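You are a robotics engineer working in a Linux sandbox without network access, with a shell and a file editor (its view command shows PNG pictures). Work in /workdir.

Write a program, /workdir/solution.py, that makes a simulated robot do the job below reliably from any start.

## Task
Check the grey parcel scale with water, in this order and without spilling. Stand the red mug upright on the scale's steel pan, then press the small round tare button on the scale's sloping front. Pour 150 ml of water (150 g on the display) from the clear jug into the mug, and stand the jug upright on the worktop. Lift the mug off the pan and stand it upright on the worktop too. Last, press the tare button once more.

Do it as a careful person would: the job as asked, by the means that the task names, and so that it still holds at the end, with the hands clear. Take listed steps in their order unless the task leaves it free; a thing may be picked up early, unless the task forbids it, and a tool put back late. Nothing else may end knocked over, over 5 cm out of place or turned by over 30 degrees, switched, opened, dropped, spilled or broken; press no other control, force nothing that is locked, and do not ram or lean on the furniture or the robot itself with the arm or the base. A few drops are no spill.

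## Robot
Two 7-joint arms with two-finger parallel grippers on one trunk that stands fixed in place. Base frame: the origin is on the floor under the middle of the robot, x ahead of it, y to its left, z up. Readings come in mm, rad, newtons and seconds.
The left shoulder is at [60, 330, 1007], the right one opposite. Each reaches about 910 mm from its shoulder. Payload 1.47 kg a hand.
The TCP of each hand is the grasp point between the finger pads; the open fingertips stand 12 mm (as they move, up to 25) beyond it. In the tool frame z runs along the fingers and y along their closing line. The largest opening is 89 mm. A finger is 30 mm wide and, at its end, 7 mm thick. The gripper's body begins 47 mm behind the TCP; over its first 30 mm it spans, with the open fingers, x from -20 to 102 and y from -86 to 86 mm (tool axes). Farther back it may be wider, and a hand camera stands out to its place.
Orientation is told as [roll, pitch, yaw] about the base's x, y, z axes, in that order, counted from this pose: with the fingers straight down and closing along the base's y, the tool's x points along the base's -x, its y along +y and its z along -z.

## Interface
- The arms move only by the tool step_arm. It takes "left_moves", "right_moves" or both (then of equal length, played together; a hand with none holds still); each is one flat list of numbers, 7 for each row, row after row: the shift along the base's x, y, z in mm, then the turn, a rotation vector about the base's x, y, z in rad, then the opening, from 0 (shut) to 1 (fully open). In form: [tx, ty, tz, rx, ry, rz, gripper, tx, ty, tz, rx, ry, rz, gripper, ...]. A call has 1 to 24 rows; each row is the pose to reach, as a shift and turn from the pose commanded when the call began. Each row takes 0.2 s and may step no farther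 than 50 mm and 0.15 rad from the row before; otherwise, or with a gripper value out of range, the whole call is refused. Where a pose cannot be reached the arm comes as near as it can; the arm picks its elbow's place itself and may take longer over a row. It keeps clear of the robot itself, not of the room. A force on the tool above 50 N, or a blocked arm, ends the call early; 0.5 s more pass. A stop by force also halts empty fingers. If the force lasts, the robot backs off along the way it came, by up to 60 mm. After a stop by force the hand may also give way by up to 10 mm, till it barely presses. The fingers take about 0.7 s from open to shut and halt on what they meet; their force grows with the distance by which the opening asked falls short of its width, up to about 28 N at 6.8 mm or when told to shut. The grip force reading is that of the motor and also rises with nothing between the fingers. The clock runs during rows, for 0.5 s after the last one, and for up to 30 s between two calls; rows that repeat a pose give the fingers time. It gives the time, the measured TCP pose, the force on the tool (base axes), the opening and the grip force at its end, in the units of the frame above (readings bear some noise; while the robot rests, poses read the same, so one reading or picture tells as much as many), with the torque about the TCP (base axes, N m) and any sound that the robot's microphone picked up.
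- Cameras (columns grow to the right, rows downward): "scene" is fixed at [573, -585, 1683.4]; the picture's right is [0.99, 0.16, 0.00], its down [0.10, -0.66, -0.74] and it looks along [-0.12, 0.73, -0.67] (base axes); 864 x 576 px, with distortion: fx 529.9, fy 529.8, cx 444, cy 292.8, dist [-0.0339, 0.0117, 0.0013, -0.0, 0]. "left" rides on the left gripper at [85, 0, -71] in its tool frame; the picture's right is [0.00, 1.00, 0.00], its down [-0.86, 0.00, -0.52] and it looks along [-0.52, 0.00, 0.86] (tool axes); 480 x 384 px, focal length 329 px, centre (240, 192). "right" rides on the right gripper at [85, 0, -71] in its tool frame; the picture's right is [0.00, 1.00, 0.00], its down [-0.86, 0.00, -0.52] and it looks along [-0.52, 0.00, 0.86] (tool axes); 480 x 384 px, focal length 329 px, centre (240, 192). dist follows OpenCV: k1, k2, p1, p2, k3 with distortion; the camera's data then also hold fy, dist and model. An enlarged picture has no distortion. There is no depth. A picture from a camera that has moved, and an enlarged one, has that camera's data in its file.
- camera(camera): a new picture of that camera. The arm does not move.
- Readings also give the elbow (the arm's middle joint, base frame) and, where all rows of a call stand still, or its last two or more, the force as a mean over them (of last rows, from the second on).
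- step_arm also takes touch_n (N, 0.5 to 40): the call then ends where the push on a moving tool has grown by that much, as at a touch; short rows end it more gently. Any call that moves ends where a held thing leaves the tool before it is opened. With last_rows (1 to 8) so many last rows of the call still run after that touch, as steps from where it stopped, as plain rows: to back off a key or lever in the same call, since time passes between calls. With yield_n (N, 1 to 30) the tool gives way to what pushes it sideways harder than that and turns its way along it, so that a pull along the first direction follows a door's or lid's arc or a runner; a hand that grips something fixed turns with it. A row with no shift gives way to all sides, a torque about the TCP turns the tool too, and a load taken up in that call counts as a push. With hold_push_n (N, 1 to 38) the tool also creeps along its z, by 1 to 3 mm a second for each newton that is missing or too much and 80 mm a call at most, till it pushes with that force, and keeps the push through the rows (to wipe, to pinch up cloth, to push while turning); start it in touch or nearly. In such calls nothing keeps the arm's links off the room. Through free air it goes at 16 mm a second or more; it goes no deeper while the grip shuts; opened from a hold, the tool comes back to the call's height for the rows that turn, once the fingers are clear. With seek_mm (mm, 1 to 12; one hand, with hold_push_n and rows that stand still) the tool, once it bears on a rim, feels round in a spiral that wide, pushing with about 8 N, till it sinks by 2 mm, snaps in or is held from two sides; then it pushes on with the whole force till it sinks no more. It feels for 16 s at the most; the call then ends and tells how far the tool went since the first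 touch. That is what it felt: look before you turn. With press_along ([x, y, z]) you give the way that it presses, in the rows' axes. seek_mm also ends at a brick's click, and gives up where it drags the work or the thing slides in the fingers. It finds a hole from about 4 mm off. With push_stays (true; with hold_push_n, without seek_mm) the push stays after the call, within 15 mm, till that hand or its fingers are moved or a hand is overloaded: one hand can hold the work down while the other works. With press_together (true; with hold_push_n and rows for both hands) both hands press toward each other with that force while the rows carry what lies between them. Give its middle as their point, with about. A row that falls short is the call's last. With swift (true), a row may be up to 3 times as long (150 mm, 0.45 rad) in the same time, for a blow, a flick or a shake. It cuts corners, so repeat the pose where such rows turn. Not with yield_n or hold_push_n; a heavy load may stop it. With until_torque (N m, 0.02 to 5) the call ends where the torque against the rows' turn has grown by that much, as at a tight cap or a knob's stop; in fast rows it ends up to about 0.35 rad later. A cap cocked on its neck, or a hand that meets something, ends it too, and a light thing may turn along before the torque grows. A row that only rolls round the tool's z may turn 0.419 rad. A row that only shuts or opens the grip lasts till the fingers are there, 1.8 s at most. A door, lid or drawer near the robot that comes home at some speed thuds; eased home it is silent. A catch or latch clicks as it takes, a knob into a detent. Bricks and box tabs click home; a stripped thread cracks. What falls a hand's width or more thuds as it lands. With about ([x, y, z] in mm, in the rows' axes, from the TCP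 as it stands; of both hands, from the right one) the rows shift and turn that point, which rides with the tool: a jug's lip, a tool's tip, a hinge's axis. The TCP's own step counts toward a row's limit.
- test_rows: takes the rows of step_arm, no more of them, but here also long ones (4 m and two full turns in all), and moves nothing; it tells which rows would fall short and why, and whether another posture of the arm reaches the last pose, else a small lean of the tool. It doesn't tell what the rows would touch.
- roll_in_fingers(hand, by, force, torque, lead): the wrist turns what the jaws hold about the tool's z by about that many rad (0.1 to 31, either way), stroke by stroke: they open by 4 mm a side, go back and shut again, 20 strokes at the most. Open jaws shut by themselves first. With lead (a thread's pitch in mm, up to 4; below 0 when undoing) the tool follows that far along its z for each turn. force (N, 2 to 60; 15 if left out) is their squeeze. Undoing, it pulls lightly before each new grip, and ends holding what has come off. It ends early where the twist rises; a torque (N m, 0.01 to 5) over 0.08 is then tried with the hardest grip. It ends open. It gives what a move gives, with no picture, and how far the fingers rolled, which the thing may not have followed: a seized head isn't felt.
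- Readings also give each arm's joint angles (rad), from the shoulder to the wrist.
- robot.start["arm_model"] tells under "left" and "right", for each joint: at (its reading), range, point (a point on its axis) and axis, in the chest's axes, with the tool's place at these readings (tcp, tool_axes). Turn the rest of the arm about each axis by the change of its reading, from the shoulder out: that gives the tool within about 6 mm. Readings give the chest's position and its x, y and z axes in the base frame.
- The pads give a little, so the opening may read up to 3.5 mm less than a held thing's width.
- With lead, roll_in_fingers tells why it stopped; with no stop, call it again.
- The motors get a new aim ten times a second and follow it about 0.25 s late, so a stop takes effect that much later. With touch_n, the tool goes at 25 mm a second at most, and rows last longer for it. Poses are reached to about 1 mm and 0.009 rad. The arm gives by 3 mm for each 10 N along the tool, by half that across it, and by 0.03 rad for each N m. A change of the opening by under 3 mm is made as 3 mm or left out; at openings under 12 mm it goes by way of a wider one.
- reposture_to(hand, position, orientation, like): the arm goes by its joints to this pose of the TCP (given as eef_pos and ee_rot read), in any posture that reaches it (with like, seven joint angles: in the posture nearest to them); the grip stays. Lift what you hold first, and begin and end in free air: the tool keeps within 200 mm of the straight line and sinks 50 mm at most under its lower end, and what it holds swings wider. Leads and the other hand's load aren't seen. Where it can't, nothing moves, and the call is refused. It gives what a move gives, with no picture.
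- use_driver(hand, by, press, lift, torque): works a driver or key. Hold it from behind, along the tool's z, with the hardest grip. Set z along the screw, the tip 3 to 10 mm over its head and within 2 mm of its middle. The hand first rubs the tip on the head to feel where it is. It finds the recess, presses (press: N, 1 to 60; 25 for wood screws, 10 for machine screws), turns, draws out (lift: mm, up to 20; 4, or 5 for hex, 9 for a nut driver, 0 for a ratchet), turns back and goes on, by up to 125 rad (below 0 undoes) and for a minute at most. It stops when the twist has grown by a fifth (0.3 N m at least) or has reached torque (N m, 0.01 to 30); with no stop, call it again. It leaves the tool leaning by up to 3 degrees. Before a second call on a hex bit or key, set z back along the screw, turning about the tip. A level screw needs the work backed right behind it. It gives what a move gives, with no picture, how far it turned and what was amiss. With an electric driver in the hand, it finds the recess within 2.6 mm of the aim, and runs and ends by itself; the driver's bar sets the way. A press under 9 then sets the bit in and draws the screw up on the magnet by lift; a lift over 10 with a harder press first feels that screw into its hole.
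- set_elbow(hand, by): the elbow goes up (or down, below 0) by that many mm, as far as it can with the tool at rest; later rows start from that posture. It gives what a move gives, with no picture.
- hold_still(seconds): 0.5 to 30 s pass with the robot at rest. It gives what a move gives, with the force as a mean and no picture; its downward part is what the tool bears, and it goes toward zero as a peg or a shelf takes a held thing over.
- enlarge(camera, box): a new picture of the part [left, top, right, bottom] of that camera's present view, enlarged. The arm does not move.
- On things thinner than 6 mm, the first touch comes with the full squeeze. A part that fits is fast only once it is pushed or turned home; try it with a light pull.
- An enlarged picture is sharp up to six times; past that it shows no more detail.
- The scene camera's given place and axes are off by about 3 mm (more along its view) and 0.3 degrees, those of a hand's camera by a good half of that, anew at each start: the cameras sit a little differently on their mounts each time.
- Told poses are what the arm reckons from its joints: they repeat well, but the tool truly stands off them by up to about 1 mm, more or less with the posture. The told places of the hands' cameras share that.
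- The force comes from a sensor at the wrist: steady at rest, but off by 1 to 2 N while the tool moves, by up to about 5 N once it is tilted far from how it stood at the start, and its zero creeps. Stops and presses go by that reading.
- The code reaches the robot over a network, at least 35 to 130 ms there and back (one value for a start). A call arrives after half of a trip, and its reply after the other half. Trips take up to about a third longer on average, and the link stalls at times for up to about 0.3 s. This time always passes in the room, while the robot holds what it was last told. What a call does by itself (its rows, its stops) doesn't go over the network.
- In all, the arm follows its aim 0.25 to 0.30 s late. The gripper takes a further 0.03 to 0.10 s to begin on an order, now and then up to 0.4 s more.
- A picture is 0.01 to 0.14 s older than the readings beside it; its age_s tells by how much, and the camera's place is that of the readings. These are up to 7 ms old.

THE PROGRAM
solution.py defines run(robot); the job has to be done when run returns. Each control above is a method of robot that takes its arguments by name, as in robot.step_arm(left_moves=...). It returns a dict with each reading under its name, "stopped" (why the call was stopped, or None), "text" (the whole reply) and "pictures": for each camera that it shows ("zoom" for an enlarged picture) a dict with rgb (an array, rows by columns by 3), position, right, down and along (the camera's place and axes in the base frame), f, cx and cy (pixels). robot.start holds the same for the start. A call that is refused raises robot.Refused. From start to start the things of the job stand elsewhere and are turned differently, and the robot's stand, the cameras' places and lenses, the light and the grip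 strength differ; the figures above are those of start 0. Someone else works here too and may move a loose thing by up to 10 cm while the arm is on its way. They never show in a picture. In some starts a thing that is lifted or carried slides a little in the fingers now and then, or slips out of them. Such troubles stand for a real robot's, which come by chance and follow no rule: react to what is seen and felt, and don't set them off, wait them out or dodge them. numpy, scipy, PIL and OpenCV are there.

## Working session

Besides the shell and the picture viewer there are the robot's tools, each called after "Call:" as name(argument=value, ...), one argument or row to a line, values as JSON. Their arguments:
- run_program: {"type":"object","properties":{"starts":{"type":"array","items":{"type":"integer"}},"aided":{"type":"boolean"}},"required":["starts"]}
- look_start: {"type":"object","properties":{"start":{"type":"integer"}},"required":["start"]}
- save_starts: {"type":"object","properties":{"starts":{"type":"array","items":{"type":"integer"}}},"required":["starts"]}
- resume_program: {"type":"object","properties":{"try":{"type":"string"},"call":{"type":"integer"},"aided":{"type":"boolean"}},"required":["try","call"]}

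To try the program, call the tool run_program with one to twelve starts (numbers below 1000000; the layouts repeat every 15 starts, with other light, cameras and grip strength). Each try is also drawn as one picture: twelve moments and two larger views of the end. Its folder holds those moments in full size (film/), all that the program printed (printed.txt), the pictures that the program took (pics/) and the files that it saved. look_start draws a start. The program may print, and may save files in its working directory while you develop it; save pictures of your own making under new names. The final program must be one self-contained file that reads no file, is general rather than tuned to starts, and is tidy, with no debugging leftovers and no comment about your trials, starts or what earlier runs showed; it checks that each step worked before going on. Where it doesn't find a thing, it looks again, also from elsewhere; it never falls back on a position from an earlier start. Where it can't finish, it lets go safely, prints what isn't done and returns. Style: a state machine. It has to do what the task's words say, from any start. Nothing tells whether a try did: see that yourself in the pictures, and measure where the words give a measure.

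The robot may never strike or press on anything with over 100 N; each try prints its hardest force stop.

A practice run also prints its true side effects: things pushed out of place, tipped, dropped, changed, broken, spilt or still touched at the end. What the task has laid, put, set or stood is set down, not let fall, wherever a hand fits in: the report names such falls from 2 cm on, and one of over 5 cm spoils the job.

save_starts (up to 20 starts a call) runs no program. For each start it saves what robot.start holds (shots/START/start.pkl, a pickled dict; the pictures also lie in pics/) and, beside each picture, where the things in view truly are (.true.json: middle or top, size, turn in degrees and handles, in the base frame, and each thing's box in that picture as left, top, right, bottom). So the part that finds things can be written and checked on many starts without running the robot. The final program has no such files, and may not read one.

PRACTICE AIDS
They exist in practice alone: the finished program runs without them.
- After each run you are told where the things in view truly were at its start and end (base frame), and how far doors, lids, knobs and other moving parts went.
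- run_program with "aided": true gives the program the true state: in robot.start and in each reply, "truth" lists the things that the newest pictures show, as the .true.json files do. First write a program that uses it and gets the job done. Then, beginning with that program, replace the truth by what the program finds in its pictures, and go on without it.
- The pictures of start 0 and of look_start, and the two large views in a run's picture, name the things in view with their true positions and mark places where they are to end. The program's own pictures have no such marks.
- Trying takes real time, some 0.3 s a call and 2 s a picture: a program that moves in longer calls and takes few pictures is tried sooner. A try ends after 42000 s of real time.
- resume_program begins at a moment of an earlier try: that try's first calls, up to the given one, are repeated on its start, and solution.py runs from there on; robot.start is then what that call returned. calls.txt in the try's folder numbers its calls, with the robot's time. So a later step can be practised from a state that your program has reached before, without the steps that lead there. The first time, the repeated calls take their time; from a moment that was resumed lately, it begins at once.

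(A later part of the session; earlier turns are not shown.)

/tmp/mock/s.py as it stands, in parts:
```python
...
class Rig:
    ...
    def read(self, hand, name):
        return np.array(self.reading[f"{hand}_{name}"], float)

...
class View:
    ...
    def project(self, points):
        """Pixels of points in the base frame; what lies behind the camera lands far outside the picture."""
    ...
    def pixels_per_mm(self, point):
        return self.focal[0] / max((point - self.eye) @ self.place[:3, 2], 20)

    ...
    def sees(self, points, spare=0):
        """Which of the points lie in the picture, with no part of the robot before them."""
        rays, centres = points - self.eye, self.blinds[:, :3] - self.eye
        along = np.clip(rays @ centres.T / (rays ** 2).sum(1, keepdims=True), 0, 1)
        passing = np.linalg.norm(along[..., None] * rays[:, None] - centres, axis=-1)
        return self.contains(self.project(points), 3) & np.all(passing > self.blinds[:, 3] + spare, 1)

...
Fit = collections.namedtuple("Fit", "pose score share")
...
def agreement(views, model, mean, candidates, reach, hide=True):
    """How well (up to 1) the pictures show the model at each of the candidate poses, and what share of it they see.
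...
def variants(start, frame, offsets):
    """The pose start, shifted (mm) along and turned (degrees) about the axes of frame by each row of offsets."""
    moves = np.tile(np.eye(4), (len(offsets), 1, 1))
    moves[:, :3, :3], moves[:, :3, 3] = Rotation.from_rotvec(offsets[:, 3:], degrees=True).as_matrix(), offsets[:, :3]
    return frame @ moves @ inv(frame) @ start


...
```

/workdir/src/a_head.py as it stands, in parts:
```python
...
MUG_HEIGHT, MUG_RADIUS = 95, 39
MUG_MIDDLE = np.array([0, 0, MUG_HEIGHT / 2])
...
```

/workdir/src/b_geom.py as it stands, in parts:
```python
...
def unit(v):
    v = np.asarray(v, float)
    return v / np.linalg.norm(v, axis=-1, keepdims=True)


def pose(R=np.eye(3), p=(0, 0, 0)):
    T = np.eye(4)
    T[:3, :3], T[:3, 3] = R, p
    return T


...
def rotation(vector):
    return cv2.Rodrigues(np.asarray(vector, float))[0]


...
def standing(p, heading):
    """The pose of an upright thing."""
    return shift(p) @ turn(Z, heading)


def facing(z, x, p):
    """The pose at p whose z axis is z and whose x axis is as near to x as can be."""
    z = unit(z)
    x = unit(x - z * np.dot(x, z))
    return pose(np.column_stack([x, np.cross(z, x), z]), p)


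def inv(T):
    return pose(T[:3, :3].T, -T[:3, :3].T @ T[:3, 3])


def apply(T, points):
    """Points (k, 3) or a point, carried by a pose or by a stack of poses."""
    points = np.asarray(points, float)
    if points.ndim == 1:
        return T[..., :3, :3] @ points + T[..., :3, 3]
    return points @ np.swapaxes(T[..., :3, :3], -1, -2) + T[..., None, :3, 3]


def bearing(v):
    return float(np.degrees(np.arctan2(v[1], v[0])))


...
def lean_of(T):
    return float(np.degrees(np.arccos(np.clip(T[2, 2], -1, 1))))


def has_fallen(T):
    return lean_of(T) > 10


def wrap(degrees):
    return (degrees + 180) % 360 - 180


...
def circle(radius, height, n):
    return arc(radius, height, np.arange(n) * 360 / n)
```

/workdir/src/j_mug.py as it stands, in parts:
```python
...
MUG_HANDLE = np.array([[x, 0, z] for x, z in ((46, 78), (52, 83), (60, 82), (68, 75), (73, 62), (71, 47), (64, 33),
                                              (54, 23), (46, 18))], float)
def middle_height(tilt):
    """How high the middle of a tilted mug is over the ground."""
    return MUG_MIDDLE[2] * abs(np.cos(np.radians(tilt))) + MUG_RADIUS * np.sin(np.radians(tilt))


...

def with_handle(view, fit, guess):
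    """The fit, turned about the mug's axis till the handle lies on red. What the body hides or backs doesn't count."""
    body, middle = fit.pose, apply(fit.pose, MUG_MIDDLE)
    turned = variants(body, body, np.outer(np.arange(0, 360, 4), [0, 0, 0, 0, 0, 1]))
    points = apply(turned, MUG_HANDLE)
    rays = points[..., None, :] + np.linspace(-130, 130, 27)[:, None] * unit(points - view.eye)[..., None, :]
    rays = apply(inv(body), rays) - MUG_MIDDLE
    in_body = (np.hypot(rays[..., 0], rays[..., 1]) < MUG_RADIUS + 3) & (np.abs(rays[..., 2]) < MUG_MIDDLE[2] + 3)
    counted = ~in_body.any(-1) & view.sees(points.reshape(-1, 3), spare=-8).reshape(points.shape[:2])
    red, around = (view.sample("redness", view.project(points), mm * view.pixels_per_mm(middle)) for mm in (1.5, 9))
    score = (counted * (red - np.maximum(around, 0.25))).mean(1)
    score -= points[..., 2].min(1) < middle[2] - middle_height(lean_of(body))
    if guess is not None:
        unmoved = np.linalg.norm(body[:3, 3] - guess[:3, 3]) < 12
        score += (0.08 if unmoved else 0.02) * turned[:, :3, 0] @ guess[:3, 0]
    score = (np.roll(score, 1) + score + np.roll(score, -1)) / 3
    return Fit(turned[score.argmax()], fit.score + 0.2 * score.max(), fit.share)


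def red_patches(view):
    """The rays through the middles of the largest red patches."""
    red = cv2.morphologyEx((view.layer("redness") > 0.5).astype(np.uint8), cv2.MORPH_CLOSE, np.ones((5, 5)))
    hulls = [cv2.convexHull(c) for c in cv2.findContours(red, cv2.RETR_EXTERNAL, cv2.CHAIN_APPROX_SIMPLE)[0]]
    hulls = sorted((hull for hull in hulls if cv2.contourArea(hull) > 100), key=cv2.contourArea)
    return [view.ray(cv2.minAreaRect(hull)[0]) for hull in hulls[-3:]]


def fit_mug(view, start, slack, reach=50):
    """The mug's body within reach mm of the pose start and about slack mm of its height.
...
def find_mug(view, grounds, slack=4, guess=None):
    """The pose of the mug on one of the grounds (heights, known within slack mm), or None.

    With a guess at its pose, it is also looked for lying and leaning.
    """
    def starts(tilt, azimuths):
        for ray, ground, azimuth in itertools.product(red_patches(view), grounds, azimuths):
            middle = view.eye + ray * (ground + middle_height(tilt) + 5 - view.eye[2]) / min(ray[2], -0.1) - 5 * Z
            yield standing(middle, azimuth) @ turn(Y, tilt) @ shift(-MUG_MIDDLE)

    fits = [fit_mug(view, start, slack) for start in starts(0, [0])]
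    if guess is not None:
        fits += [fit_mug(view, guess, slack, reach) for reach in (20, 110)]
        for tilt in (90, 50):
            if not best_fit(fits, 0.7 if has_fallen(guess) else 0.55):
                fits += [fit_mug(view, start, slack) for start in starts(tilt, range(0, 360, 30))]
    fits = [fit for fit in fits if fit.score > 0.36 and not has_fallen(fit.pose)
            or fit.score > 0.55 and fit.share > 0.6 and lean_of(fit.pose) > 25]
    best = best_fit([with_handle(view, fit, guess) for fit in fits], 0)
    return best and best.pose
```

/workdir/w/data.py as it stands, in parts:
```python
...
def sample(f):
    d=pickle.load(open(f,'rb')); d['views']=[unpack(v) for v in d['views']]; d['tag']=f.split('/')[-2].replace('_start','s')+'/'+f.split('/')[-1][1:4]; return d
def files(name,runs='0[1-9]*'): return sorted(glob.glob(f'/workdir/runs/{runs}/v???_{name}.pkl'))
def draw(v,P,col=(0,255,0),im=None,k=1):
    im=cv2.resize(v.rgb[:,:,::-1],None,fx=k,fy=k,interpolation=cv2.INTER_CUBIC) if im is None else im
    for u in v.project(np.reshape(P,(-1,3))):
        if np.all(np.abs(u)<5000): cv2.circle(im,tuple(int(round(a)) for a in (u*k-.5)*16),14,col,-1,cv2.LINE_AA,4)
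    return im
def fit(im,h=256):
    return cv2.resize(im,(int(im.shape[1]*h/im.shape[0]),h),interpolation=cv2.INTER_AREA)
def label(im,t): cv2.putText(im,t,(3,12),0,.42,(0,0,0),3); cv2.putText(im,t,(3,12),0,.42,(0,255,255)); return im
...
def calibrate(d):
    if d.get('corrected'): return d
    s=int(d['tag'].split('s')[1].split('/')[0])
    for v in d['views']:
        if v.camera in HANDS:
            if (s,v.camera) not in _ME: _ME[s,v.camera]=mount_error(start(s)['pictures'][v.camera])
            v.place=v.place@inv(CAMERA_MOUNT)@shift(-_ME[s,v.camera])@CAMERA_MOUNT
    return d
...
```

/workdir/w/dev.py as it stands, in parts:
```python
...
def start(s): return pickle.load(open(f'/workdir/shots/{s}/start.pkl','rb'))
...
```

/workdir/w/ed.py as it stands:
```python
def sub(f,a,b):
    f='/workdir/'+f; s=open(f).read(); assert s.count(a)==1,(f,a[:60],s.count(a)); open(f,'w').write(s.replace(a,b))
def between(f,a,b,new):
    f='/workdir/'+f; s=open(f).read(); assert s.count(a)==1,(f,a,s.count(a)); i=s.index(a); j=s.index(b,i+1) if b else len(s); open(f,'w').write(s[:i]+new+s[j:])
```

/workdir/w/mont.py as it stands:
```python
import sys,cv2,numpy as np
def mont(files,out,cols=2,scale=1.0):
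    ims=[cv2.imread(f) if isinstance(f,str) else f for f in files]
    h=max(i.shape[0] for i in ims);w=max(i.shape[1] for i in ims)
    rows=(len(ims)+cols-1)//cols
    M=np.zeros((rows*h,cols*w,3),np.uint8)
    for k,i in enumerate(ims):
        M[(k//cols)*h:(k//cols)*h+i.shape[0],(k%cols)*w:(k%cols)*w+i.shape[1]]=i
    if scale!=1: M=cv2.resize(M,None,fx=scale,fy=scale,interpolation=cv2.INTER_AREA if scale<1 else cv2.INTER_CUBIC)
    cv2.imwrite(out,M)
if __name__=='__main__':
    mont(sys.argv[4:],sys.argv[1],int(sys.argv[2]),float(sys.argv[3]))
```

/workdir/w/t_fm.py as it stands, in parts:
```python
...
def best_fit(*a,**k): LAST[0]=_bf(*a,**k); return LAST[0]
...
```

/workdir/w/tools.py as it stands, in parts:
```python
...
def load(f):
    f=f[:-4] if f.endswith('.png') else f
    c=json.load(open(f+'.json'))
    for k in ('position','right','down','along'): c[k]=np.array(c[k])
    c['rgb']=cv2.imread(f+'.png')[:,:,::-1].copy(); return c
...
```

```bash
cd /workdir && cat w/mock.py w/mockall.sh w/t_fm.py w/t_fm2.py w/t_fj.py w/t_x.py
```

```text
# kinematic stand-in for the robot: checks that a build runs to its end before it goes to the simulator
import sys,pickle,json,numpy as np,time,types
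sys.path.insert(0,'/workdir/w'); from tools import true,dirv
ns={}; exec(compile(open(sys.argv[2] if len(sys.argv)>2 else '/workdir/solution.py').read(),'solution.py','exec'),ns); N=types.SimpleNamespace(**ns)
ns['pickle']=types.SimpleNamespace(dump=lambda *a:0); ns['pack']=lambda v:0; ns['open']=lambda *a:0
ns['USE_TRUTH']={'find_mug','find_jug','find_scale','find_button','find_held_jug'}
s=int(sys.argv[1]); st=pickle.load(open(f'/workdir/shots/{s}/start.pkl','rb')); T=true(s)
Rot=N.Rotation; FD=N.FINGERS_DOWN
class Mock:
    class Refused(Exception): pass
    def __init__(m):
        m.start=st; m.r=dict(st,stopped=None,text=''); m.arms={h:N.Arm(st,h) for h in N.HANDS}; m.held=None; m.tare=0; m.water=0; m.onset=75; m.gap=(999,0)
        p=T['parcel scale pan']; m.S=N.standing([*p['top'][:2],1015],p['yaw'])
        m.P={n:N.standing(np.array(T[k]['centre'])-o*dirv(T[k]['yaw'])-[0,0,z],T[k]['yaw']) for n,k,o,z in(('mug','mug',19,47.3),('jug','water jug',24,105))}
        st['truth']=m.truth()
    def truth(m):
        d=lambda k,P,c,h:dict(name=k,centre=N.apply(P,c),yaw=N.bearing(P[:3,0]),tilt=N.lean_of(P),handles=[N.apply(P,h)])
        return [d('mug',m.P['mug'],[19,0,47.3],[54,0,55]),d('water jug',m.P['jug'],[24,0,105],[104.5,0,134]),dict(name='parcel scale pan',top=m.S[:3,3],yaw=N.heading_of(m.S)),dict(name='parcel scale tare button',handles=[N.apply(m.S,N.BUTTON)])]
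    def gross(m): return (300+m.water)*(abs(m.P['mug'][2,3]-1015)<8)
    def set(m,h,q,dt):
        P=m.arms[h].forward(q)[0][0]; m.r['time']+=dt
        m.r[h+'_joint angles']=list(np.ravel(q)); m.r[h+'_eef_pos']=list(P[:3,3]); m.r[h+'_ee_rot']=list(Rot.from_matrix(P[:3,:3]@FD).as_euler('xyz')); F=0
        if m.held and m.held[0]==h:
            n=m.held[1]; m.P[n]=P@m.held[2]; l=N.apply(N.inv(m.S),m.P[n][:3,3]); ground=1015 if abs(l[0])<150 and abs(l[1])<112 else 910
            F=-{'mug':3,'jug':12}[n]+3*max(0,ground-N.apply(m.P[n],N.circle(45,0,12))[:,2].min())
        elif m.r[h+'_gripper_width']<1:
            d=N.apply(N.inv(m.S),N.apply(P,[0,0,25]))-N.BUTTON
            if np.linalg.norm(d)<25: F=max(0,-3*(d@N.SLOPE))
        m.r[h+'_contact_force']=[0,0,F]; m.flow(dt); return P,F
    def flow(m,dt):
        for _ in range(10): m.water+=dt/10*0.05*max(0,29*(N.lean_of(m.P['jug'])-m.onset)-m.water)**1.5
    def fresh(m): m.r=dict(m.r,stopped=None,text='')
    def reposture_to(m,hand,position,orientation,like): m.fresh(); m.set(hand,np.array(like),2); return m.r
    def hold_still(m,seconds): m.fresh(); m.r['time']+=seconds+.5; m.flow(seconds+.5); return m.r
    def camera(m,camera):
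        p=dict(st['pictures'][camera]); m.flow(.1)
        if camera!='scene': C=m.arms[camera].forward(np.array(m.r[camera+'_joint angles']))[0][0]@N.CAMERA_MOUNT; p.update(position=C[:3,3],right=C[:3,0],down=C[:3,1],along=C[:3,2])
        m.r['time']+=.1
        return dict(time=m.r['time'],stopped=None,text='',pictures={camera:p,'zoom':p},truth=m.truth())
    def enlarge(m,camera,box): return m.camera(camera)
    def step_arm(m,touch_n=50,**k):
        m.fresh()
        for h in N.HANDS:
            if h+'_moves' in k:
                q=np.array([m.r[h+'_joint angles']]); P0=m.arms[h].forward(q)[0][0]; rows=np.reshape(k[h+'_moves'],(-1,7)); assert len(rows)<=24; F0=m.r[h+'_contact_force'][2]
                d=np.diff(np.vstack([np.zeros(7),rows]),axis=0); assert np.linalg.norm(d[:,:3],axis=1).max()<=50 and np.linalg.norm(d[:,3:6],axis=1).max()<=.155,d
                for r in rows:
                    q,miss=m.arms[h].solve(N.pose(N.rotation(r[3:6])@P0[:3,:3],P0[:3,3]+r[:3]),q,6); P,F=m.set(h,q,.2)
                    if miss[0]>3: m.r['text']='out of reach'; break
                    if F-F0>touch_n:
                        m.r['stopped']='touch'
                        if not m.held: m.tare=m.gross(); m.r['text']='heard: click'
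                        break
                m.r['time']+=.5; m.flow(.5)
                if r[6]>0: m.r[h+'_gripper_width']=89*r[6]; m.held=None if m.held and m.held[0]==h else m.held
                elif not m.held:
                    w=0
                    for n,c,rad,wd in(('mug',[0,0,80],48,78),('jug',N.HANDLE_BAR,10,17)):
                        dd=np.linalg.norm(N.apply(m.P[n],c)-P[:3,3])
                        if dd<rad: m.held=(h,n,N.inv(P)@m.P[n]); w=4 if n=='mug' and dd>25 else wd
                    m.r[h+'_gripper_width']=w
        return m.r
ns['fit_scale']=lambda v,S,k:N.Fit(M.S,1,1)
M=Mock(); M.r['left_wrist_torque']=M.r['right_wrist_torque']=[0,0,0]; ns['_read']=lambda v,S:int(5*round((M.gross()-M.tare)/5))
t=time.time(); ns['run'](M); print('mock ended after %.0f s, robot time %.0f'%(time.time()-t,M.r['time']))
#!/bin/bash
cd /tmp/mock; cp /workdir/solution.py s.py
for s in ${@:-$(seq 0 14)}; do echo $s; done | OMP_NUM_THREADS=1 xargs -P2 -I{} sh -c 'timeout 200 python3 /workdir/w/mock.py {} s.py > m{}.txt 2>&1'
for s in ${@:-$(seq 0 14)}; do echo "$s: rep $(grep -c reposture m$s.txt) look $(grep look_from m$s.txt | sed 's/.*look_from \(.\).*/\1/' | tr -d '\n') | $(grep begin m$s.txt | head -5| sed 's/.*begin \(.\)[a-z]* cost \([0-9.]*\) open \([0-9]*\) pitch \([-0-9]*\).*/\1\2o\3p\4/' | tr '\n' ' ') | $(grep -v '^\[' m$s.txt | sed 's/The scale is checked./OK/;s/mock ended after//' | uniq | tail -5 | cut -c1-110 | tr '\n' ';')"; done
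exec(open('/workdir/w/data.py').read())
RUNS='0[1-9]*'
for a in sys.argv[1:]: exec(a)
_bf=best_fit; LAST=[None]
def best_fit(*a,**k): LAST[0]=_bf(*a,**k); return LAST[0]
rng=np.random.default_rng(1); out=[]
for f in files('find_mug',RUNS):
    d=calibrate(sample(f)); v=d['views'][0]; T=d['truth']; fr=d['fresh'].get('mug')
    if fr is None: continue
    g=standing(T[:3,3]+[*rng.uniform(-1,1,2)*rng.choice([5,60]),0],heading_of(T)+rng.uniform(-10,10))
    first=d['tag'].endswith('001')
    t=time.time(); r=find_mug(v,np.arange(640,1100,60),25) if first else find_mug(v,(910,1015),4,g); t=time.time()-t; F=LAST[0]
    if r is None: print(d['tag'],v.camera,'None'); continue
    if fr['tilt']>5 or has_fallen(r): print(d['tag'],v.camera,'lying',has_fallen(r),apply(r,[19,0,47.5])-fr['centre'],apply(r,[54,0,55])-fr['handles'][0],'%.2f %.1fs'%(F.score,t)); continue
    e=r[:3,3]-T[:3,3]; out.append((2 if first else v.camera=='scene',*e,wrap(heading_of(r)-heading_of(T)),F.score*10,t))
    if np.linalg.norm(e)>(20 if v.camera=='scene' else 4.5) or abs(out[-1][4])>15 or F.score<.5: print(d['tag'],v.camera,e,'%.1f'%out[-1][4],'score %.2f share %.2f  %.2fs'%(F.score,F.share,t))
for s in [*range(15),*range(105,145)]:
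    v=View(start(s)['pictures']['scene'],'scene'); d=json.load(open(f'shots/{s}/pics/000_scene.true.json')); d=d if isinstance(d,list) else d['things']
    T=true_poses({t['name']:t for t in d})['mug']; t=time.time(); r=find_mug(v,np.arange(640,1100,60),25); t=time.time()-t; F=LAST[0]
    if r is None: print(s,'None'); continue
    e=r[:3,3]-T[:3,3]; out.append((2,*e,wrap(heading_of(r)-heading_of(T)),F.score*10,t))
    if np.linalg.norm(e)>30 or F.score<.5: print(s,e,'%.1f'%out[-1][4],'score %.2f share %.2f  %.2fs'%(F.score,F.share,t))
out=np.array(out)
for k in (0,1,2): o=out[out[:,0]==k][:,1:]; print(len(o),'median',np.median(o,0),'abs 90%',np.percentile(np.abs(o),90,0))
exec(open('/workdir/w/data.py').read())
_bf=best_fit; LAST=[None]
def best_fit(*a,**k): LAST[0]=_bf(*a,**k); return LAST[0]
ims=[]
for f in files('find_mug',sys.argv[1] if len(sys.argv)>1 else '0[1-9]*'):
    d=calibrate(sample(f)); v=d['views'][0]; fr=d['fresh'].get('mug')
    if fr is None or fr['tilt']<6: continue
    if d['tag'].startswith('019') and int(d['tag'][-3:])>14: continue
    g=standing(np.array([*fr['centre'][:2],910])+[30,20,0],0)
    t=time.time(); r=find_mug(v,(910,1015),4,g); t=time.time()-t; F=LAST[0]
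    if r is None: print(d['tag'],v.camera,'None %.1fs'%t); ims.append(label(fit(v.rgb[:,:,::-1].copy(),300),d['tag'])); continue
    print(d['tag'],v.camera,'tilt %.0f/%.0f'%(lean_of(r),fr['tilt']),apply(r,[19,0,47.5])-fr['centre'],apply(r,[73,0,55])-fr['handles'][0],'%.2f %.2f %.1fs'%(F.score,F.share,t))
    ims.append(label(fit(draw(v,apply(r,np.vstack([MUG_HANDLE]+[c.points for c in mug_body(apply(inv(r),v.eye))]))),300),d['tag']))
mont(ims[:16],'w/a.png',4)
exec(open('/workdir/w/data.py').read())
_bf=best_fit; LAST=[None]
def best_fit(*a,**k): LAST[0]=_bf(*a,**k); return LAST[0]
rng=np.random.default_rng(1); out=[]
for f in files('find_jug'):
    d=calibrate(sample(f)); v=d['views'][0]; T=d['truth']; fr=d['fresh'].get('water jug')
    if fr is None or fr.get('tilt',0)>3: continue
    g=standing(T[:3,3]+[*rng.uniform(-70,70,2),rng.uniform(-3,3)],rng.uniform(0,360))
    t=time.time(); r=find_jug(v,g); t=time.time()-t; r=LAST[0] if r is not None else None
    if r is None: print(d['tag'],v.camera,'None'); continue
    sp=agreement([v],jug_spout,r.pose,r.pose[None],2.5)
    e=r.pose[:3,3]-T[:3,3]; out.append((v.camera=='scene',*e,wrap(heading_of(r.pose)-heading_of(T))))
    if np.linalg.norm(e)>(12 if v.camera=='scene' else 5) or abs(out[-1][-1])>3 or r.score<.6 or sp[0][0]<.6: print(d['tag'],v.camera,e,'%.1f'%out[-1][-1],'score %.2f share %.2f spout %.2f %.2f  %.2fs'%(r.score,r.share,sp[0][0],sp[1],t))
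out=np.array(out)
for k in (0,1): o=out[out[:,0]==k][:,1:]; print(len(o),'median',np.median(o,0),'abs 90%',np.percentile(np.abs(o),90,0))
exec(open('/workdir/w/data.py').read())
ims=[]
for k in (38,39,40,44,46,47):
    d=sample(glob.glob(f'runs/023_start4/v{k:03d}_*')[0]); v=d['views'][0]; T=d['truth']
    print(k,d['args'][0][:3,3],d['args'][1:],T[:3,3],agreement([v],jug_rim,T,T[None],2.5),agreement([v],jug_spout,T,T[None],2.5), find_jug(v,T) is not None)
    ims.append(label(draw(v,apply(T,JUG_RIM[::3])),str(k)))
mont(ims,'w/b.png',3)
```

```bash
cd /workdir && ls runs | tail -30; sed -n 1,40p runs/023_start11/calls.txt | cut -c1-150; grep -n "display" runs/023_start11/printed.txt | head
```

```text
009_start0
010_start1
011_start1
012_start1
013_start1
014_start0
014_start12
015_start0
015_start12
016_start0
016_start13
016_start14
016_start3
016_start6
016_start8
017_start6
018_start6
019_start1
019_start10
019_start11
019_start12
019_start2
019_start5
020_start11
023_start11
023_start12
023_start14
023_start4
023_start6
023_start8
1 4.0 s step_arm
2 7.6 s step_arm
3 7.7 s camera
4 8.3 s enlarge
5 8.7 s camera
6 12.9 s step_arm
7 13.0 s camera
8 13.4 s enlarge
9 13.8 s camera
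10 14.1 s camera
11 18.3 s step_arm
12 21.9 s step_arm
13 21.9 s camera
14 22.2 s enlarge
15 30.7 s step_arm
16 34.0 s step_arm
17 35.1 s hold_still
18 35.1 s camera
19 35.6 s enlarge
20 38.4 s step_arm
21 38.5 s camera
22 41.5 s step_arm
23 41.6 s enlarge
24 43.7 s step_arm
25 45.6 s step_arm
26 46.6 s hold_still
27 50.1 s step_arm
28 53.5 s step_arm
29 54.4 s step_arm
30 55.4 s hold_still
31 56.3 s step_arm
32 57.3 s step_arm
33 58.1 s step_arm
34 58.9 s step_arm
35 59.8 s step_arm
36 60.6 s step_arm
37 61.5 s step_arm
38 62.3 s step_arm
39 63.1 s step_arm
40 64.0 s step_arm
30:[  93.0| 197]   v15 display left 0 
51:[ 139.8| 308]   v24 display right 0 tilt 50.66  Fz -12.5 M [ -40.8 -186.6 -110. ] lip [ 9.9  0.8 75.2]
76:[ 264.9| 637]   v33 display left 0 
```

```bash
cd /workdir && cut -c1-190 runs/023_start8/printed.txt | head -70; grep -n "" runs/023_start8/calls.txt | cut -c1-110 | sed -n 30,60p
```

```text
[   0.0|   0] == survey
[   7.7|  15]   v1 find_mug scene [608.4 -54.4 904.9] -156 ERR [ 1.4  2.2 -4.8] 2.0 deg 0.5s
[   7.7|  18]   v2 find_mug scene [608.4 -54.3 905.4] -156 ERR [ 1.3  2.3 -4.3] 2.0 deg 0.3s
[   7.7|  20]   v3 find_scale scene [ 679.5  297.5 1010.9] -45 ERR [ 4.5  4.5 -4.1] 0.3 deg 0.8s
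[  13.8|  28]    look_from right cpu 0
[  13.8|  30]   v4 find_mug right [606.7 -60.1 910. ] -152 ERR [-0.4 -3.5  0.3] 2.0 deg 0.2s
[  13.8|  32]   v5 find_mug scene [608.1 -56.2 908.8] -156 ERR [ 1.   0.4 -0.9] 2.0 deg 0.3s
[  13.8|  35]    refresh_scale [ 678.2  292.5 1013.5] -45.0 lean 0.2 worktop 910.0 scene_error [ 1.4  3.9 -1.2] ERR [ 3.2 -0.5 -1.5] 0.0 cpu 0
[  13.8|  37]   v6 find_jug scene [407.7 -30.8 908.2] -246 ERR [-0.3 -0.6 -1.8] 1.6 deg 0.7s
[  18.0|  42]    look_from right cpu 0
[  18.0|  45]   v7 find_jug right [407.  -32.3 912.5] -247 ERR [-1.  -2.   2.5] 0.7 deg 0.2s
[  18.0|  45] == take_mug
[  18.0|  48]   v8 find_mug right [605.8 -60.4 911.3] -172 ERR [-1.2 -3.8  1.6] 18.0 deg 1.1s
[  32.9|  69]    begin left cost 1.7 open 89 pitch 72 heading 136 q [ 0.5  0.3  0.1  1.4 -0.   1.1  0. ] cpu 5
[  34.1|  72]   v9 find_mug left [605.6 -58.1 909.6] -156 ERR [-1.5 -1.4 -0.1] 2.0 deg 0.3s
[  34.1|  74]   v10 find_jug scene [409.  -33.6 913.3] -250 ERR [ 1.  -3.4  3.3] 2.2 deg 0.1s
[  37.7|  79]   v11 find_mug left [606.2 -58.  911.8] -156 ERR [-0.9 -1.3  2.1] 2.0 deg 0.4s
[  37.7|  84]   stop: stopped in row 7 (left hand): touch
taking the mug: the left arm stopped: stopped in row 7 (left hand): the force on the tool changed by as much as was asked; the commanded pose now lies on the row's line, as far along as the 
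[  43.8|  89] == take_mug
[  43.8|  90]   v12 find_mug left [605.2 -57.3 909. ] -156 ERR [-2.  -1.3 -0.7] 1.0 deg 0.2s
[  50.7| 103]    begin left cost 1.8 open 89 pitch 72 heading 136 q [ 0.6  0.3  0.   1.4 -0.1  1.1  0.3] cpu 5
[  51.8| 106]   v13 find_mug left [605.3 -57.6 908.9] -156 ERR [-1.9 -1.7 -0.8] 1.0 deg 0.3s
[  51.8| 108]   v14 find_jug scene [406.8 -32.7 913. ] -248 ERR [-1.2 -2.5  3. ] 0.1 deg 0.1s
[  55.4| 113]   v15 find_mug left [606.  -57.  911.5] -156 ERR [-1.3 -1.1  1.8] 1.0 deg 0.4s
[  58.6| 119]   v16 find_mug left [605.6 -57.2 908.1] -156 ERR [-1.6 -1.3 -1.6] 1.0 deg 0.2s
[  63.5| 127]    pick_up weight 2.4 width 78.4 cpu 1
[  63.5| 127] == stand_mug
[  63.5| 133]   stop: stopped in row 6 (left hand): the held thing left the tool; the commanded pose is now the 
[  66.7| 137]    release F [0.2 0.3 0.5] unladen -0.0 z 1021.9
standing the mug in its place: the mug has slipped out of the fingers
[  72.8| 150] == take_mug
[  75.1| 155]    look_from left cpu 0
[  75.1| 157]   v17 find_mug left None 0.8s
[  78.1| 162]    look_from left cpu 0
[  78.1| 165]   v18 find_mug left None 1.0s
[  84.1| 176]    look_from left cpu 0
[  84.1| 179]   v19 find_mug left None 1.0s
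[  84.1| 183]   v20 find_mug left None 1.0s
[  84.1| 187]   v21 find_mug scene None 1.1s
[  84.1| 192]   v22 find_mug scene [623.5 -17.  947.4] -127 LYING ERR [-32.1 -32.2  16.7] 91.1 deg 1.3s
[  84.1| 200]   reposture left off by 0.01
taking the mug: neither arm has a way to carry the mug
[  93.8| 204] == take_mug
[  93.8| 204]    look_from None cpu 0
[  98.0| 214]    look_from right cpu 0
[  98.0| 216]   v23 find_mug right None 1.0s
[ 103.2| 225]    look_from None cpu 0
[ 103.2| 228]   v24 find_mug left None 1.0s
[ 103.2| 232]   v25 find_mug scene None 1.1s
[ 103.2| 237]   v26 find_mug scene [623.7 -16.1 946. ] -127 LYING ERR [-31.9 -31.4  15.3] 91.1 deg 1.3s
taking the mug: neither arm has a way to carry the mug
[ 103.2| 237] == take_mug
[ 103.2| 237]    look_from None cpu 0
[ 111.5| 249]    look_from right cpu 0
[ 111.5| 251]   v27 find_mug right None 0.8s
[ 116.5| 262]    look_from None cpu 0
[ 116.5| 264]   v28 find_mug left [617.3  -3.9 945.5] -185 LYING ERR [-38.3 -19.1  14.8] 96.1 deg 1.0s
taking the mug: neither arm has a way to carry the mug
[ 116.5| 264] == take_mug
[ 116.5| 268]   v29 find_mug scene None 0.9s
[ 116.5| 272]   v30 find_mug left [615.8  -0.4 948.4] -187 LYING ERR [-39.8 -15.6  17.7] 96.7 deg 0.8s
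taking the mug: neither arm has a way to carry the mug
Not done: taking the mug, and the steps after it.
30:30 58.6 s step_arm
31:31 58.7 s camera
32:32 60.5 s step_arm
33:33 62.4 s step_arm
34:34 63.5 s hold_still
35:35 65.5 s step_arm
36:36 66.7 s hold_still
37:37 68.1 s step_arm
38:38 71.0 s step_arm
39:39 72.8 s step_arm
40:40 75.1 s step_arm
41:41 75.2 s camera
42:42 78.1 s step_arm
43:43 78.2 s camera
44:44 84.1 s step_arm
45:45 84.5 s camera
46:46 85.7 s camera
47:47 86.8 s enlarge
48:48 88.1 s camera
49:49 91.6 s reposture_to
50:50 93.8 s step_arm
51:51 98.0 s step_arm
52:52 98.1 s enlarge
53:53 103.2 s step_arm
54:54 103.5 s enlarge
55:55 104.7 s enlarge
56:56 105.9 s camera
57:57 111.5 s step_arm
58:58 111.7 s enlarge
59:59 116.5 s step_arm
60:60 116.7 s enlarge
```

```bash
cd /workdir && ls runs/023_start8/pics | head -8; cat runs/023_start8/pics/$(ls runs/023_start8/pics | grep json | grep -v true | sed -n 6p) | head -c 900; echo; python3 -c "
import pickle
s=pickle.load(open('shots/0/start.pkl','rb')); print(s.keys()); print(s['pictures']['scene'].keys()); print(s['text'][:300])"; grep -n "display" runs/019_start1/printed.txt | cut -c1-120| sed -n 1,60p
```

```text
000_left.json
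000_left.png
000_right.json
000_right.png
000_scene.json
000_scene.png
004_scene.json
004_scene.png
{"position": [500.1, -542.8, 1847.5], "right": [1.0, -0.006, 0.0], "down": [-0.0049, -0.8088, -0.5881], "along": [0.0035, 0.5881, -0.8088], "f": 535.7, "cx": 444.0, "cy": 292.8, "fy": 535.7, "dist": [-0.0339, 0.0117, 0.0013, -0.0, 0], "model": "radial", "age_s": 0.05}
dict_keys(['stopped', 'text', 'time', 'left_eef_pos', 'left_ee_rot', 'left_contact_force', 'left_wrist_torque', 'left_gripper_width', 'left_finger_force', 'left_joint angles', 'left_elbow', 'right_eef_pos', 'right_ee_rot', 'right_contact_force', 'right_wrist_torque', 'right_gripper_width', 'right_finger_force', 'right_joint angles', 'right_elbow', 'chest position', 'chest axes', 'pictures', 'arm_model'])
dict_keys(['position', 'right', 'down', 'along', 'f', 'cx', 'cy', 'fy', 'dist', 'model', 'age_s', 'rgb'])
time: 0.0
left_eef_pos: [312.9, 235.6, 1215.8]
left_ee_rot: [0.0, 0.0, 0.0]
left_contact_force: [0.0, 0.0, 0.0]
left_wrist_torque: [0.0, 0.0, 0.0]
left_gripper_width: 88.9
left_finger_force: 0.0
left_joint angles: [1.185, -0.654, -0.424, 1.796, -0.272, 1.944, -2.402]
left_elbow: [27.1, 468.0, 1269.1
28:[  79.4| 112]   v15 display scene 0 
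41:[ 131.6| 202]   v23 display scene 0 tilt 51.01  Fz -11.1
44:[ 134.1| 208]   v25 display scene 0 tilt 61.00  Fz -10.9
45:[ 135.8| 233]   v26 display scene 0 tilt 70.15  Fz -11.5
46:[ 136.7| 267]   v27 display scene 0 tilt 71.65  Fz -11.2
47:[ 137.6| 298]   v28 display scene 0 tilt 73.19  Fz -11.4
49:[ 138.5| 334]   v29 display scene 0 tilt 74.21  Fz -11.2
50:[ 139.5| 367]   v30 display scene 0 tilt 75.40  Fz -11.1
51:[ 140.4| 399]   v31 display scene 0 tilt 76.67  Fz -11.1
52:[ 141.3| 439]   v32 display scene 0 tilt 77.90  Fz -11.2
54:[ 142.2| 489]   v33 display scene 15 tilt 78.90  Fz -11.0
55:[ 143.2| 532]   v34 display scene 30 tilt 80.22  Fz -11.1
56:[ 144.1| 573]   v35 display scene 50 tilt 81.16  Fz -10.6
57:[ 145.0| 615]   v36 display scene 70 tilt 82.27  Fz -10.6
59:[ 145.9| 667]   v37 display scene 90 tilt 82.95  Fz -10.3
60:[ 147.0| 710]   v38 display scene 110 tilt 83.25  Fz -9.9
61:[ 147.9| 754]   v39 display scene 125 tilt 83.68  Fz -9.8
62:[ 148.8| 799]   v40 display scene 135 tilt 83.80  Fz -9.9
64:[ 149.7| 853]   v41 display scene 145 tilt 83.80  Fz -9.9
65:[ 152.5| 946]   v42 display scene 150 tilt 69.72  Fz -9.8
66:[ 154.2| 968]   v43 display scene 150 tilt 55.60  Fz -9.8
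89:[ 268.8|1200]   v52 display scene 0 
```

```bash
cd /workdir && cat w/dev.py && timeout 300 python3 w/t_fm2.py 023_start8
```

```text
import sys,glob,json,pickle,time
sys.path.insert(0,'/workdir/w')
from mont import mont
import tools
from tools import load,true,dirv,rect
src=''.join(open(f).read() for f in sorted(glob.glob('/workdir/src/[a-z]_*.py')))
exec(compile(src,'SRC','exec'))
def start(s): return pickle.load(open(f'/workdir/shots/{s}/start.pkl','rb'))
def true_poses(T):
    out={}
    if 'parcel scale pan' in T: p=T['parcel scale pan']; out['scale']=standing(p['top'],p['yaw'])
    if 'mug' in T: m=T['mug']; out['mug']=standing(np.array(m['centre'])-19*dirv(m['yaw'])-[0,0,47.3],m['yaw'])
    if 'water jug' in T: j=T['water jug']; out['jug']=standing(np.array(j['centre'])-24*dirv(j['yaw'])-[0,0,105],j['yaw'])
    return out
023s8/017 left tilt 49/49 [ 26.5   0.9 -24. ] [101.2   3.8 -92.3] 0.69 1.00 2.1s
023s8/018 left tilt 48/49 [ 26.4   0.7 -23.1] [101.4   4.5 -91.1] 0.70 1.00 2.1s
023s8/019 left None 2.1s
023s8/020 left None 2.0s
023s8/021 scene tilt 48/49 [ 20.9   5.7 -19.3] [ 85.2  36.8 -99.6] 0.75 1.00 2.3s
023s8/022 scene tilt 90/49 [ 21.9   8.5 -15.3] [ 77.8   8.5 -17.6] 0.63 1.00 1.5s
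023s8/023 right tilt 45/49 [  3.   18.  -11.6] [  8.9  81.3 -63.3] 0.71 1.00 2.0s
023s8/024 left None 1.1s
023s8/025 scene tilt 49/49 [ 20.7   6.3 -20.4] [  84.6   37.6 -101. ] 0.73 1.00 2.2s
023s8/026 scene tilt 90/49 [ 21.8   8.3 -15.2] [ 77.7   8.3 -17.5] 0.63 1.00 1.4s
023s8/027 right tilt 45/49 [  3.7  17.9 -11.7] [ 11.3  81.8 -64.6] 0.69 1.00 2.0s
023s8/028 left None 1.1s
023s8/029 scene tilt 48/49 [ 20.8   6.1 -19.9] [  84.8   37.5 -100.4] 0.75 1.00 2.3s
023s8/030 left None 1.1s
```

View /workdir/w/a.png

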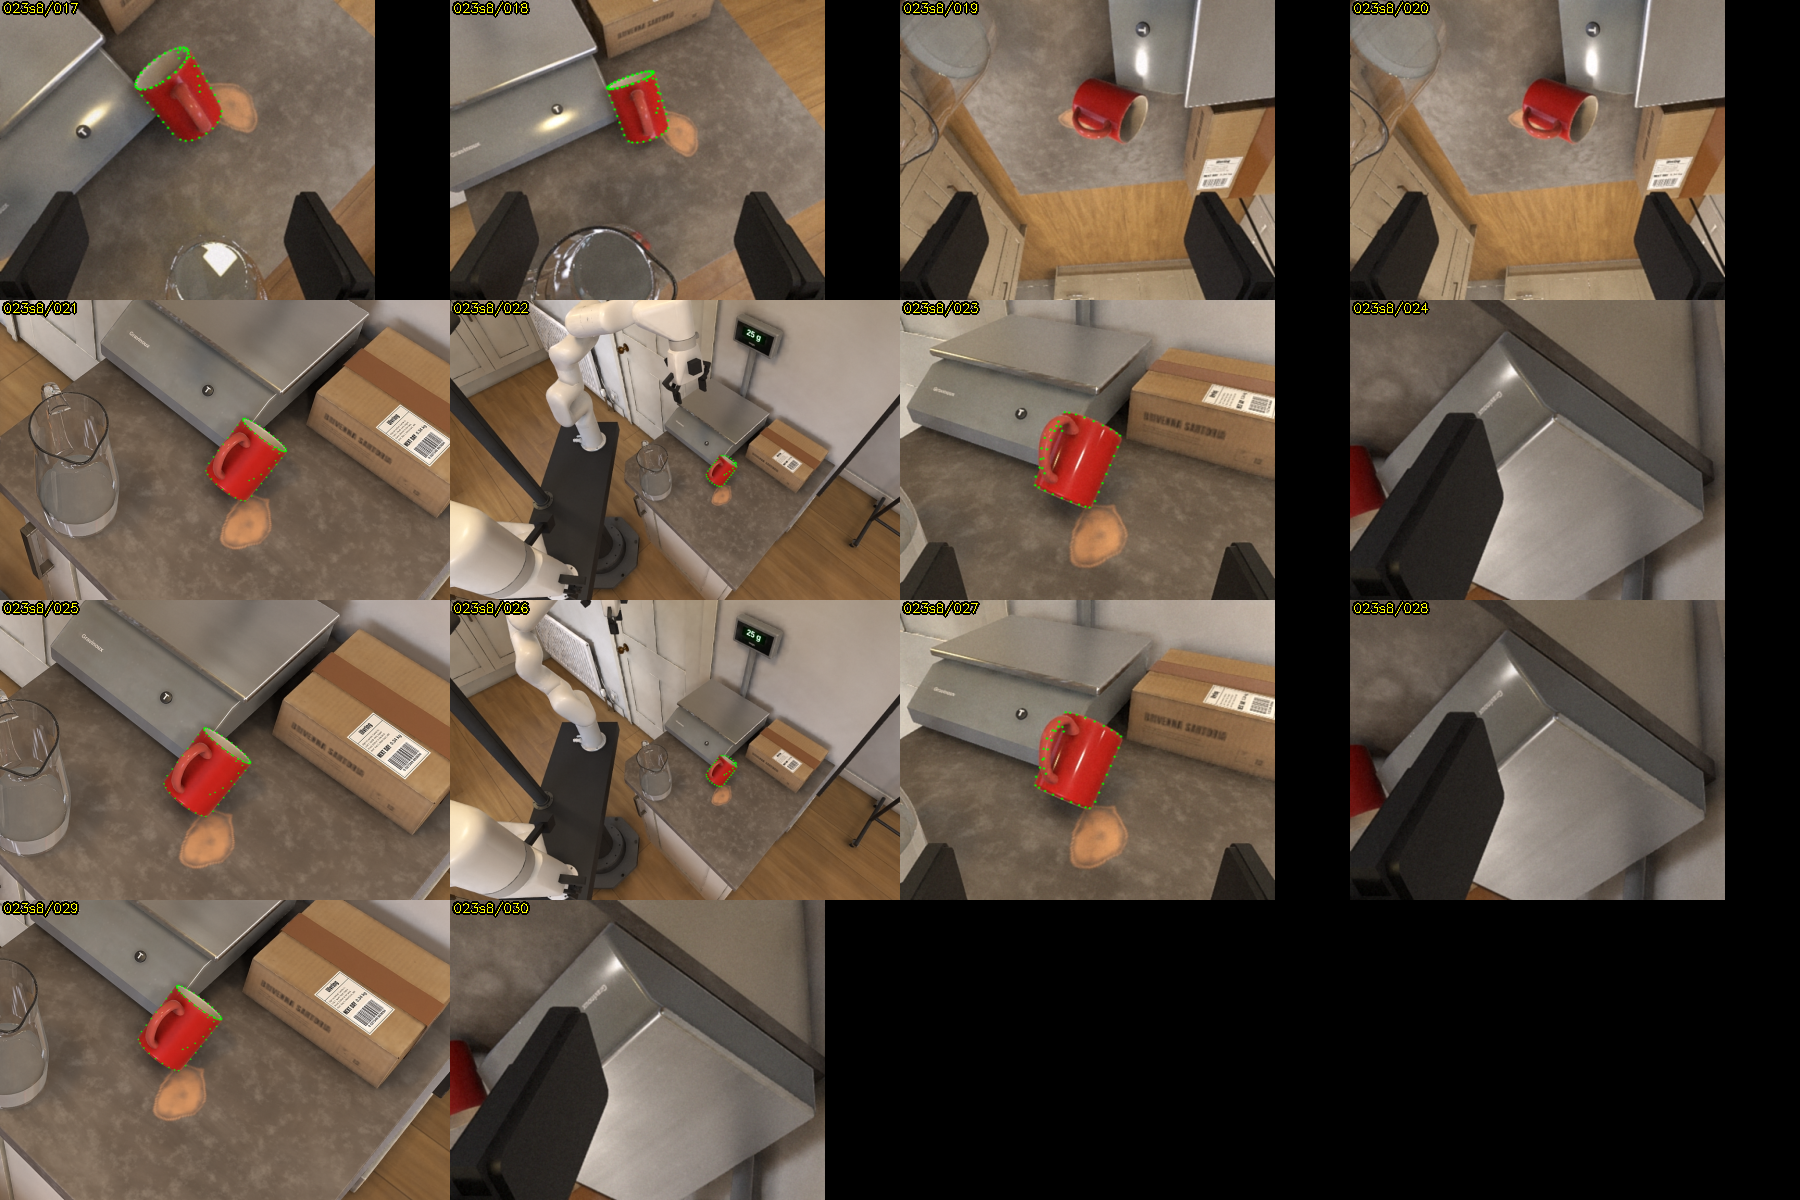

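```bash
cd /workdir && cat > w/t_x.py <<'E'
exec(open('/workdir/w/data.py').read())
def true_mug(fr,g):
    from scipy.optimize import least_squares
    def res(x):
        T=pose(rotation(x[:3])@g[:3,:3],g[:3,3]+x[3:])
        return np.r_[apply(T,[19,0,47.5])-fr['centre'],apply(T,[73,0,55])-fr['handles'][0],lean_of(T)-fr['tilt'],.3*wrap(bearing(T[:3,0])-fr['yaw'])]
    best=min((least_squares(res,np.r_[np.random.default_rng(k).normal(0,1,3),0,0,0]) for k in range(8)),key=lambda r:r.cost); x=best.x
    return pose(rotation(x[:3])@g[:3,:3],g[:3,3]+x[3:]),best.cost
d=sample(glob.glob('runs/023_start8/v019_*')[0]); v=d['views'][0]; fr=d['fresh']['mug']; print(fr)
T,c=true_mug(fr,standing(fr['centre'],0)); print(T,c,bearing(T[:3,2]),apply(T,circle(39,0,36))[:,2].min())
for k in (17,18,19,21,22,23):
    d=sample(glob.glob(f'runs/023_start8/v{k:03d}_*')[0]); v=d['views'][0]
    f=fit_mug(v,T,4,20); print(k,agreement([v],mug_body,T,T[None],1.5),f.score,apply(f.pose,MUG_MIDDLE)-apply(T,MUG_MIDDLE),lean_of(f.pose),bearing(f.pose[:3,2]))
E
timeout 200 python3 w/t_x.py
```

```text
{'name': 'mug', 'centre': [639.0, 6.0, 978.0], 'size': [116.0, 78.0, 95.0], 'yaw': -151.0, 'tilt': 49, 'foot_top_z': [900.0, 1057.0], 'handles': [[613.0, -7.0, 1024.0]]}
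[[ -0.6   0.5   0.6 620. ]
 [ -0.3  -0.9   0.4  -7.6]
 [  0.8   0.    0.7 932.8]
 [  0.    0.    0.    1. ]] 0.1959049307223363 33.13334955567027 903.2456701660522
17 (array([0.2]), np.float64(0.9999999859550565)) 0.6924900785873361 [-0.2 -0.4 -0.2] 48.76125614422854 41.92683478185868
18 (array([0.2]), np.float64(0.9999999791482386)) 0.7021205032838571 [-0.2 -0.8 -0.1] 48.31163043113915 42.319725916750414
19 (array([0.1]), np.float64(0.9999999859550565)) 0.5452791309465518 [  5.2  -8.8 -13.1] 51.31830434602366 39.68564867113929
21 (array([0.3]), np.float64(0.9999999824822444)) 0.7486991235679041 [-1.9 -3.6  5.2] 49.01525963893559 41.42970351304488
22 (array([0.4]), np.float64(0.9999999824822444)) 0.6878223539795805 [-1.  -2.3  2.7] 47.88074293173919 40.848088541694075
23 (array([0.3]), np.float64(0.9999999687500011)) 0.697235269472003 [ 0.4 -4.6  6.4] 45.30956759603082 39.41867800261414
```

```bash
cd /workdir && python3 - <<'E'
exec(open('w/ed.py').read())
between('src/j_mug.py','def with_handle','def red_patches','''def with_handle(view, fit, guess):
    """The fit, turned about the mug's axis till the handle lies on red beside the body, or shows in relief before it."""
    body, middle = fit.pose, apply(fit.pose, MUG_MIDDLE)
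    turned = variants(body, body, np.outer(np.arange(0, 360, 4), [0, 0, 0, 0, 0, 1]))
    points = apply(turned, MUG_HANDLE)
    rays = points[..., None, :] + np.linspace(-130, 130, 26)[:, None] * unit(points - view.eye)[..., None, :]
    rays = apply(inv(body), rays) - MUG_MIDDLE
    in_body = (np.hypot(rays[..., 0], rays[..., 1]) < MUG_RADIUS + 3) & (np.abs(rays[..., 2]) < MUG_MIDDLE[2] + 3)
    seen = ~in_body[..., :13].any(-1) & view.sees(points.reshape(-1, 3), spare=-8).reshape(points.shape[:2])
    pixels, mm = view.project(points), view.pixels_per_mm(middle)
    red, around = (view.sample("redness", pixels, blur * mm) for blur in (1.5, 9))
    across = mm * unit(np.gradient(pixels, axis=1)[..., ::-1] * [1, -1] + 1e-9)
    shades, reds = (np.array([view.sample(layer, pixels + k * across, 1.5 * mm) for k in (-10, -3, 3, 10)])
                    for layer in ("brightness", "redness"))
    relief = np.tanh(np.abs(shades[[0, 3]] - shades[[1, 2]]).min(0) / K1) * reds[[0, 3]].min(0)
    score = (seen * np.where(in_body.any(-1), K2 * (relief - K3), red - np.maximum(around, 0.25))).mean(1)
    score -= points[..., 2].min(1) < middle[2] - middle_height(lean_of(body))
    if guess is not None:
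        unmoved = np.linalg.norm(body[:3, 3] - guess[:3, 3]) < 12
        score += (0.08 if unmoved else 0.02) * turned[:, :3, 0] @ guess[:3, 0]
    score = (np.roll(score, 1) + score + np.roll(score, -1)) / 3
    return Fit(turned[score.argmax()], fit.score + 0.2 * score.max(), fit.share)


''')
sub('src/j_mug.py','''        for tilt in (90, 50):
            if not best_fit(fits, 0.7 if has_fallen(guess) else 0.55):
                fits += [fit_mug(view, start, slack) for start in starts(tilt, range(0, 360, 30))]
''','''        if not best_fit(fits, 0.7 if has_fallen(guess) else 0.55):
            fits += [fit_mug(view, start, slack) for tilt in (90, 50) for start in starts(tilt, range(0, 360, 30))]
''')
E
cat > w/t_x.py <<'E'
exec(open('/workdir/w/data.py').read())
import os
C='w/bodies.pkl'
K1,K2,K3=.1,.5,.2
if not os.path.exists(C):
    B=[]
    for f in files('find_mug'):
        d=calibrate(sample(f)); v=d['views'][0]; T=d['truth']; fr=d['fresh'].get('mug')
        if fr is None or d['tag'].endswith('001'): continue
        if fr['tilt']>5:
            if d['tag'].startswith('019') and int(d['tag'][-3:])>14: continue
            T=standing(np.array([*fr['centre'][:2],910])+[30,20,0],0)
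        r=find_mug(v,(910,1015),4,T)
        if r is not None and np.linalg.norm(apply(r,MUG_MIDDLE)-fr['centre'])<35: B.append((f,r,unit(np.array(fr['handles'][0])-apply(r,[0,0,55]))))
    pickle.dump(B,open(C,'wb'))
B=pickle.load(open(C,'rb')); V=[calibrate(sample(f)) for f,_,_ in B]; print(len(B))
for K1,K2,K3 in eval(sys.argv[1]):
    e=[np.degrees(np.arccos(np.clip(with_handle(d['views'][0],Fit(r,1,1),None).pose[:3,0]@h,-1,1))) for d,(f,r,h) in zip(V,B)]
    print(K1,K2,K3,np.percentile(e,[50,80,90]),sum(np.array(e)>25),[(d['tag'],int(x)) for d,x in zip(V,e) if x>25][:int(sys.argv[2])])
E
timeout 550 python3 w/t_x.py "[(.1,0,0)]+list(itertools.product((.05,.1,.2),(.3,.6),(.1,.25,.4)))" 0
```

```text
307
0.1 0 0 [1.8 4.3 6.5] 6 []
0.05 0.3 0.1 [1.8 4.4 6.6] 13 []
0.05 0.3 0.25 [1.8 4.3 6.6] 8 []
0.05 0.3 0.4 [1.8 4.3 6.6] 9 []
0.05 0.6 0.1 [ 1.9  4.9 11.8] 28 []
0.05 0.6 0.25 [1.8 4.3 6.6] 12 []
0.05 0.6 0.4 [1.8 4.3 6.6] 9 []
0.1 0.3 0.1 [1.8 4.3 6.6] 9 []
0.1 0.3 0.25 [1.8 4.3 6.6] 8 []
0.1 0.3 0.4 [1.8 4.3 6.5] 10 []
0.1 0.6 0.1 [1.8 4.4 6.6] 13 []
0.1 0.6 0.25 [1.8 4.3 6.6] 9 []
0.1 0.6 0.4 [1.8 4.3 6.5] 9 []
0.2 0.3 0.1 [1.8 4.3 6.6] 7 []
0.2 0.3 0.25 [1.8 4.3 6.5] 8 []
0.2 0.3 0.4 [1.8 4.3 6.6] 12 []
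0.2 0.6 0.1 [1.8 4.3 6.6] 7 []
0.2 0.6 0.25 [1.8 4.3 6.5] 9 []
0.2 0.6 0.4 [1.8 4.4 6.6] 12 []
```

```bash
cd /workdir && timeout 550 python3 w/t_x.py "[(.1,0,0),(.1,.3,.25),(.2,.6,.1),(.2,.6,.25)]" 20; cat > w/t_y.py <<'E'
exec(open('/workdir/w/data.py').read())
B=pickle.load(open('w/bodies.pkl','rb')); ims=[]
for f,r,h in B:
    d=calibrate(sample(f)); v=d['views'][0]
    if d['tag'] not in sys.argv[1:]: continue
    T=facing(r[:3,2],h,r[:3,3]); c=v.project(apply(T,MUG_MIDDLE)); w=100*v.pixels_per_mm(apply(T,MUG_MIDDLE))
    im=draw(v,apply(T,MUG_HANDLE)); M=np.array([[150/w,0,150-150/w*c[0]],[0,150/w,150-150/w*c[1]]])
    ims.append(label(cv2.warpAffine(im,M,(300,300)),d['tag']))
mont(ims,'w/a.png',5)
E
```

```text
307
0.1 0 0 [1.8 4.3 6.5] 6 [('016s6/016', 156), ('016s6/030', 158), ('023s12/014', 74), ('023s12/038', 46), ('023s8/023', 95), ('023s8/027', 95)]
0.1 0.3 0.25 [1.8 4.3 6.6] 8 [('016s6/016', 156), ('016s6/030', 158), ('019s11/012', 110), ('023s12/014', 74), ('023s12/038', 93), ('023s6/017', 160), ('023s8/023', 36), ('023s8/027', 36)]
0.2 0.6 0.1 [1.8 4.3 6.6] 7 [('016s6/016', 156), ('016s6/030', 158), ('019s11/012', 110), ('023s12/014', 74), ('023s12/038', 93), ('023s6/017', 160), ('023s8/027', 36)]
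0.2 0.6 0.25 [1.8 4.3 6.5] 9 [('016s6/030', 158), ('019s2/018', 171), ('019s2/023', 171), ('019s2/054', 171), ('019s2/057', 171), ('023s12/014', 74), ('023s12/038', 93), ('023s8/008', 133), ('023s8/027', 36)]
```

```bash
cd /workdir && timeout 550 python3 w/t_y.py 016s6/016 016s6/030 019s11/012 023s12/014 023s12/038 023s6/017 023s8/027 023s8/008 019s2/018 023s8/017
```

```text
(no output)
```

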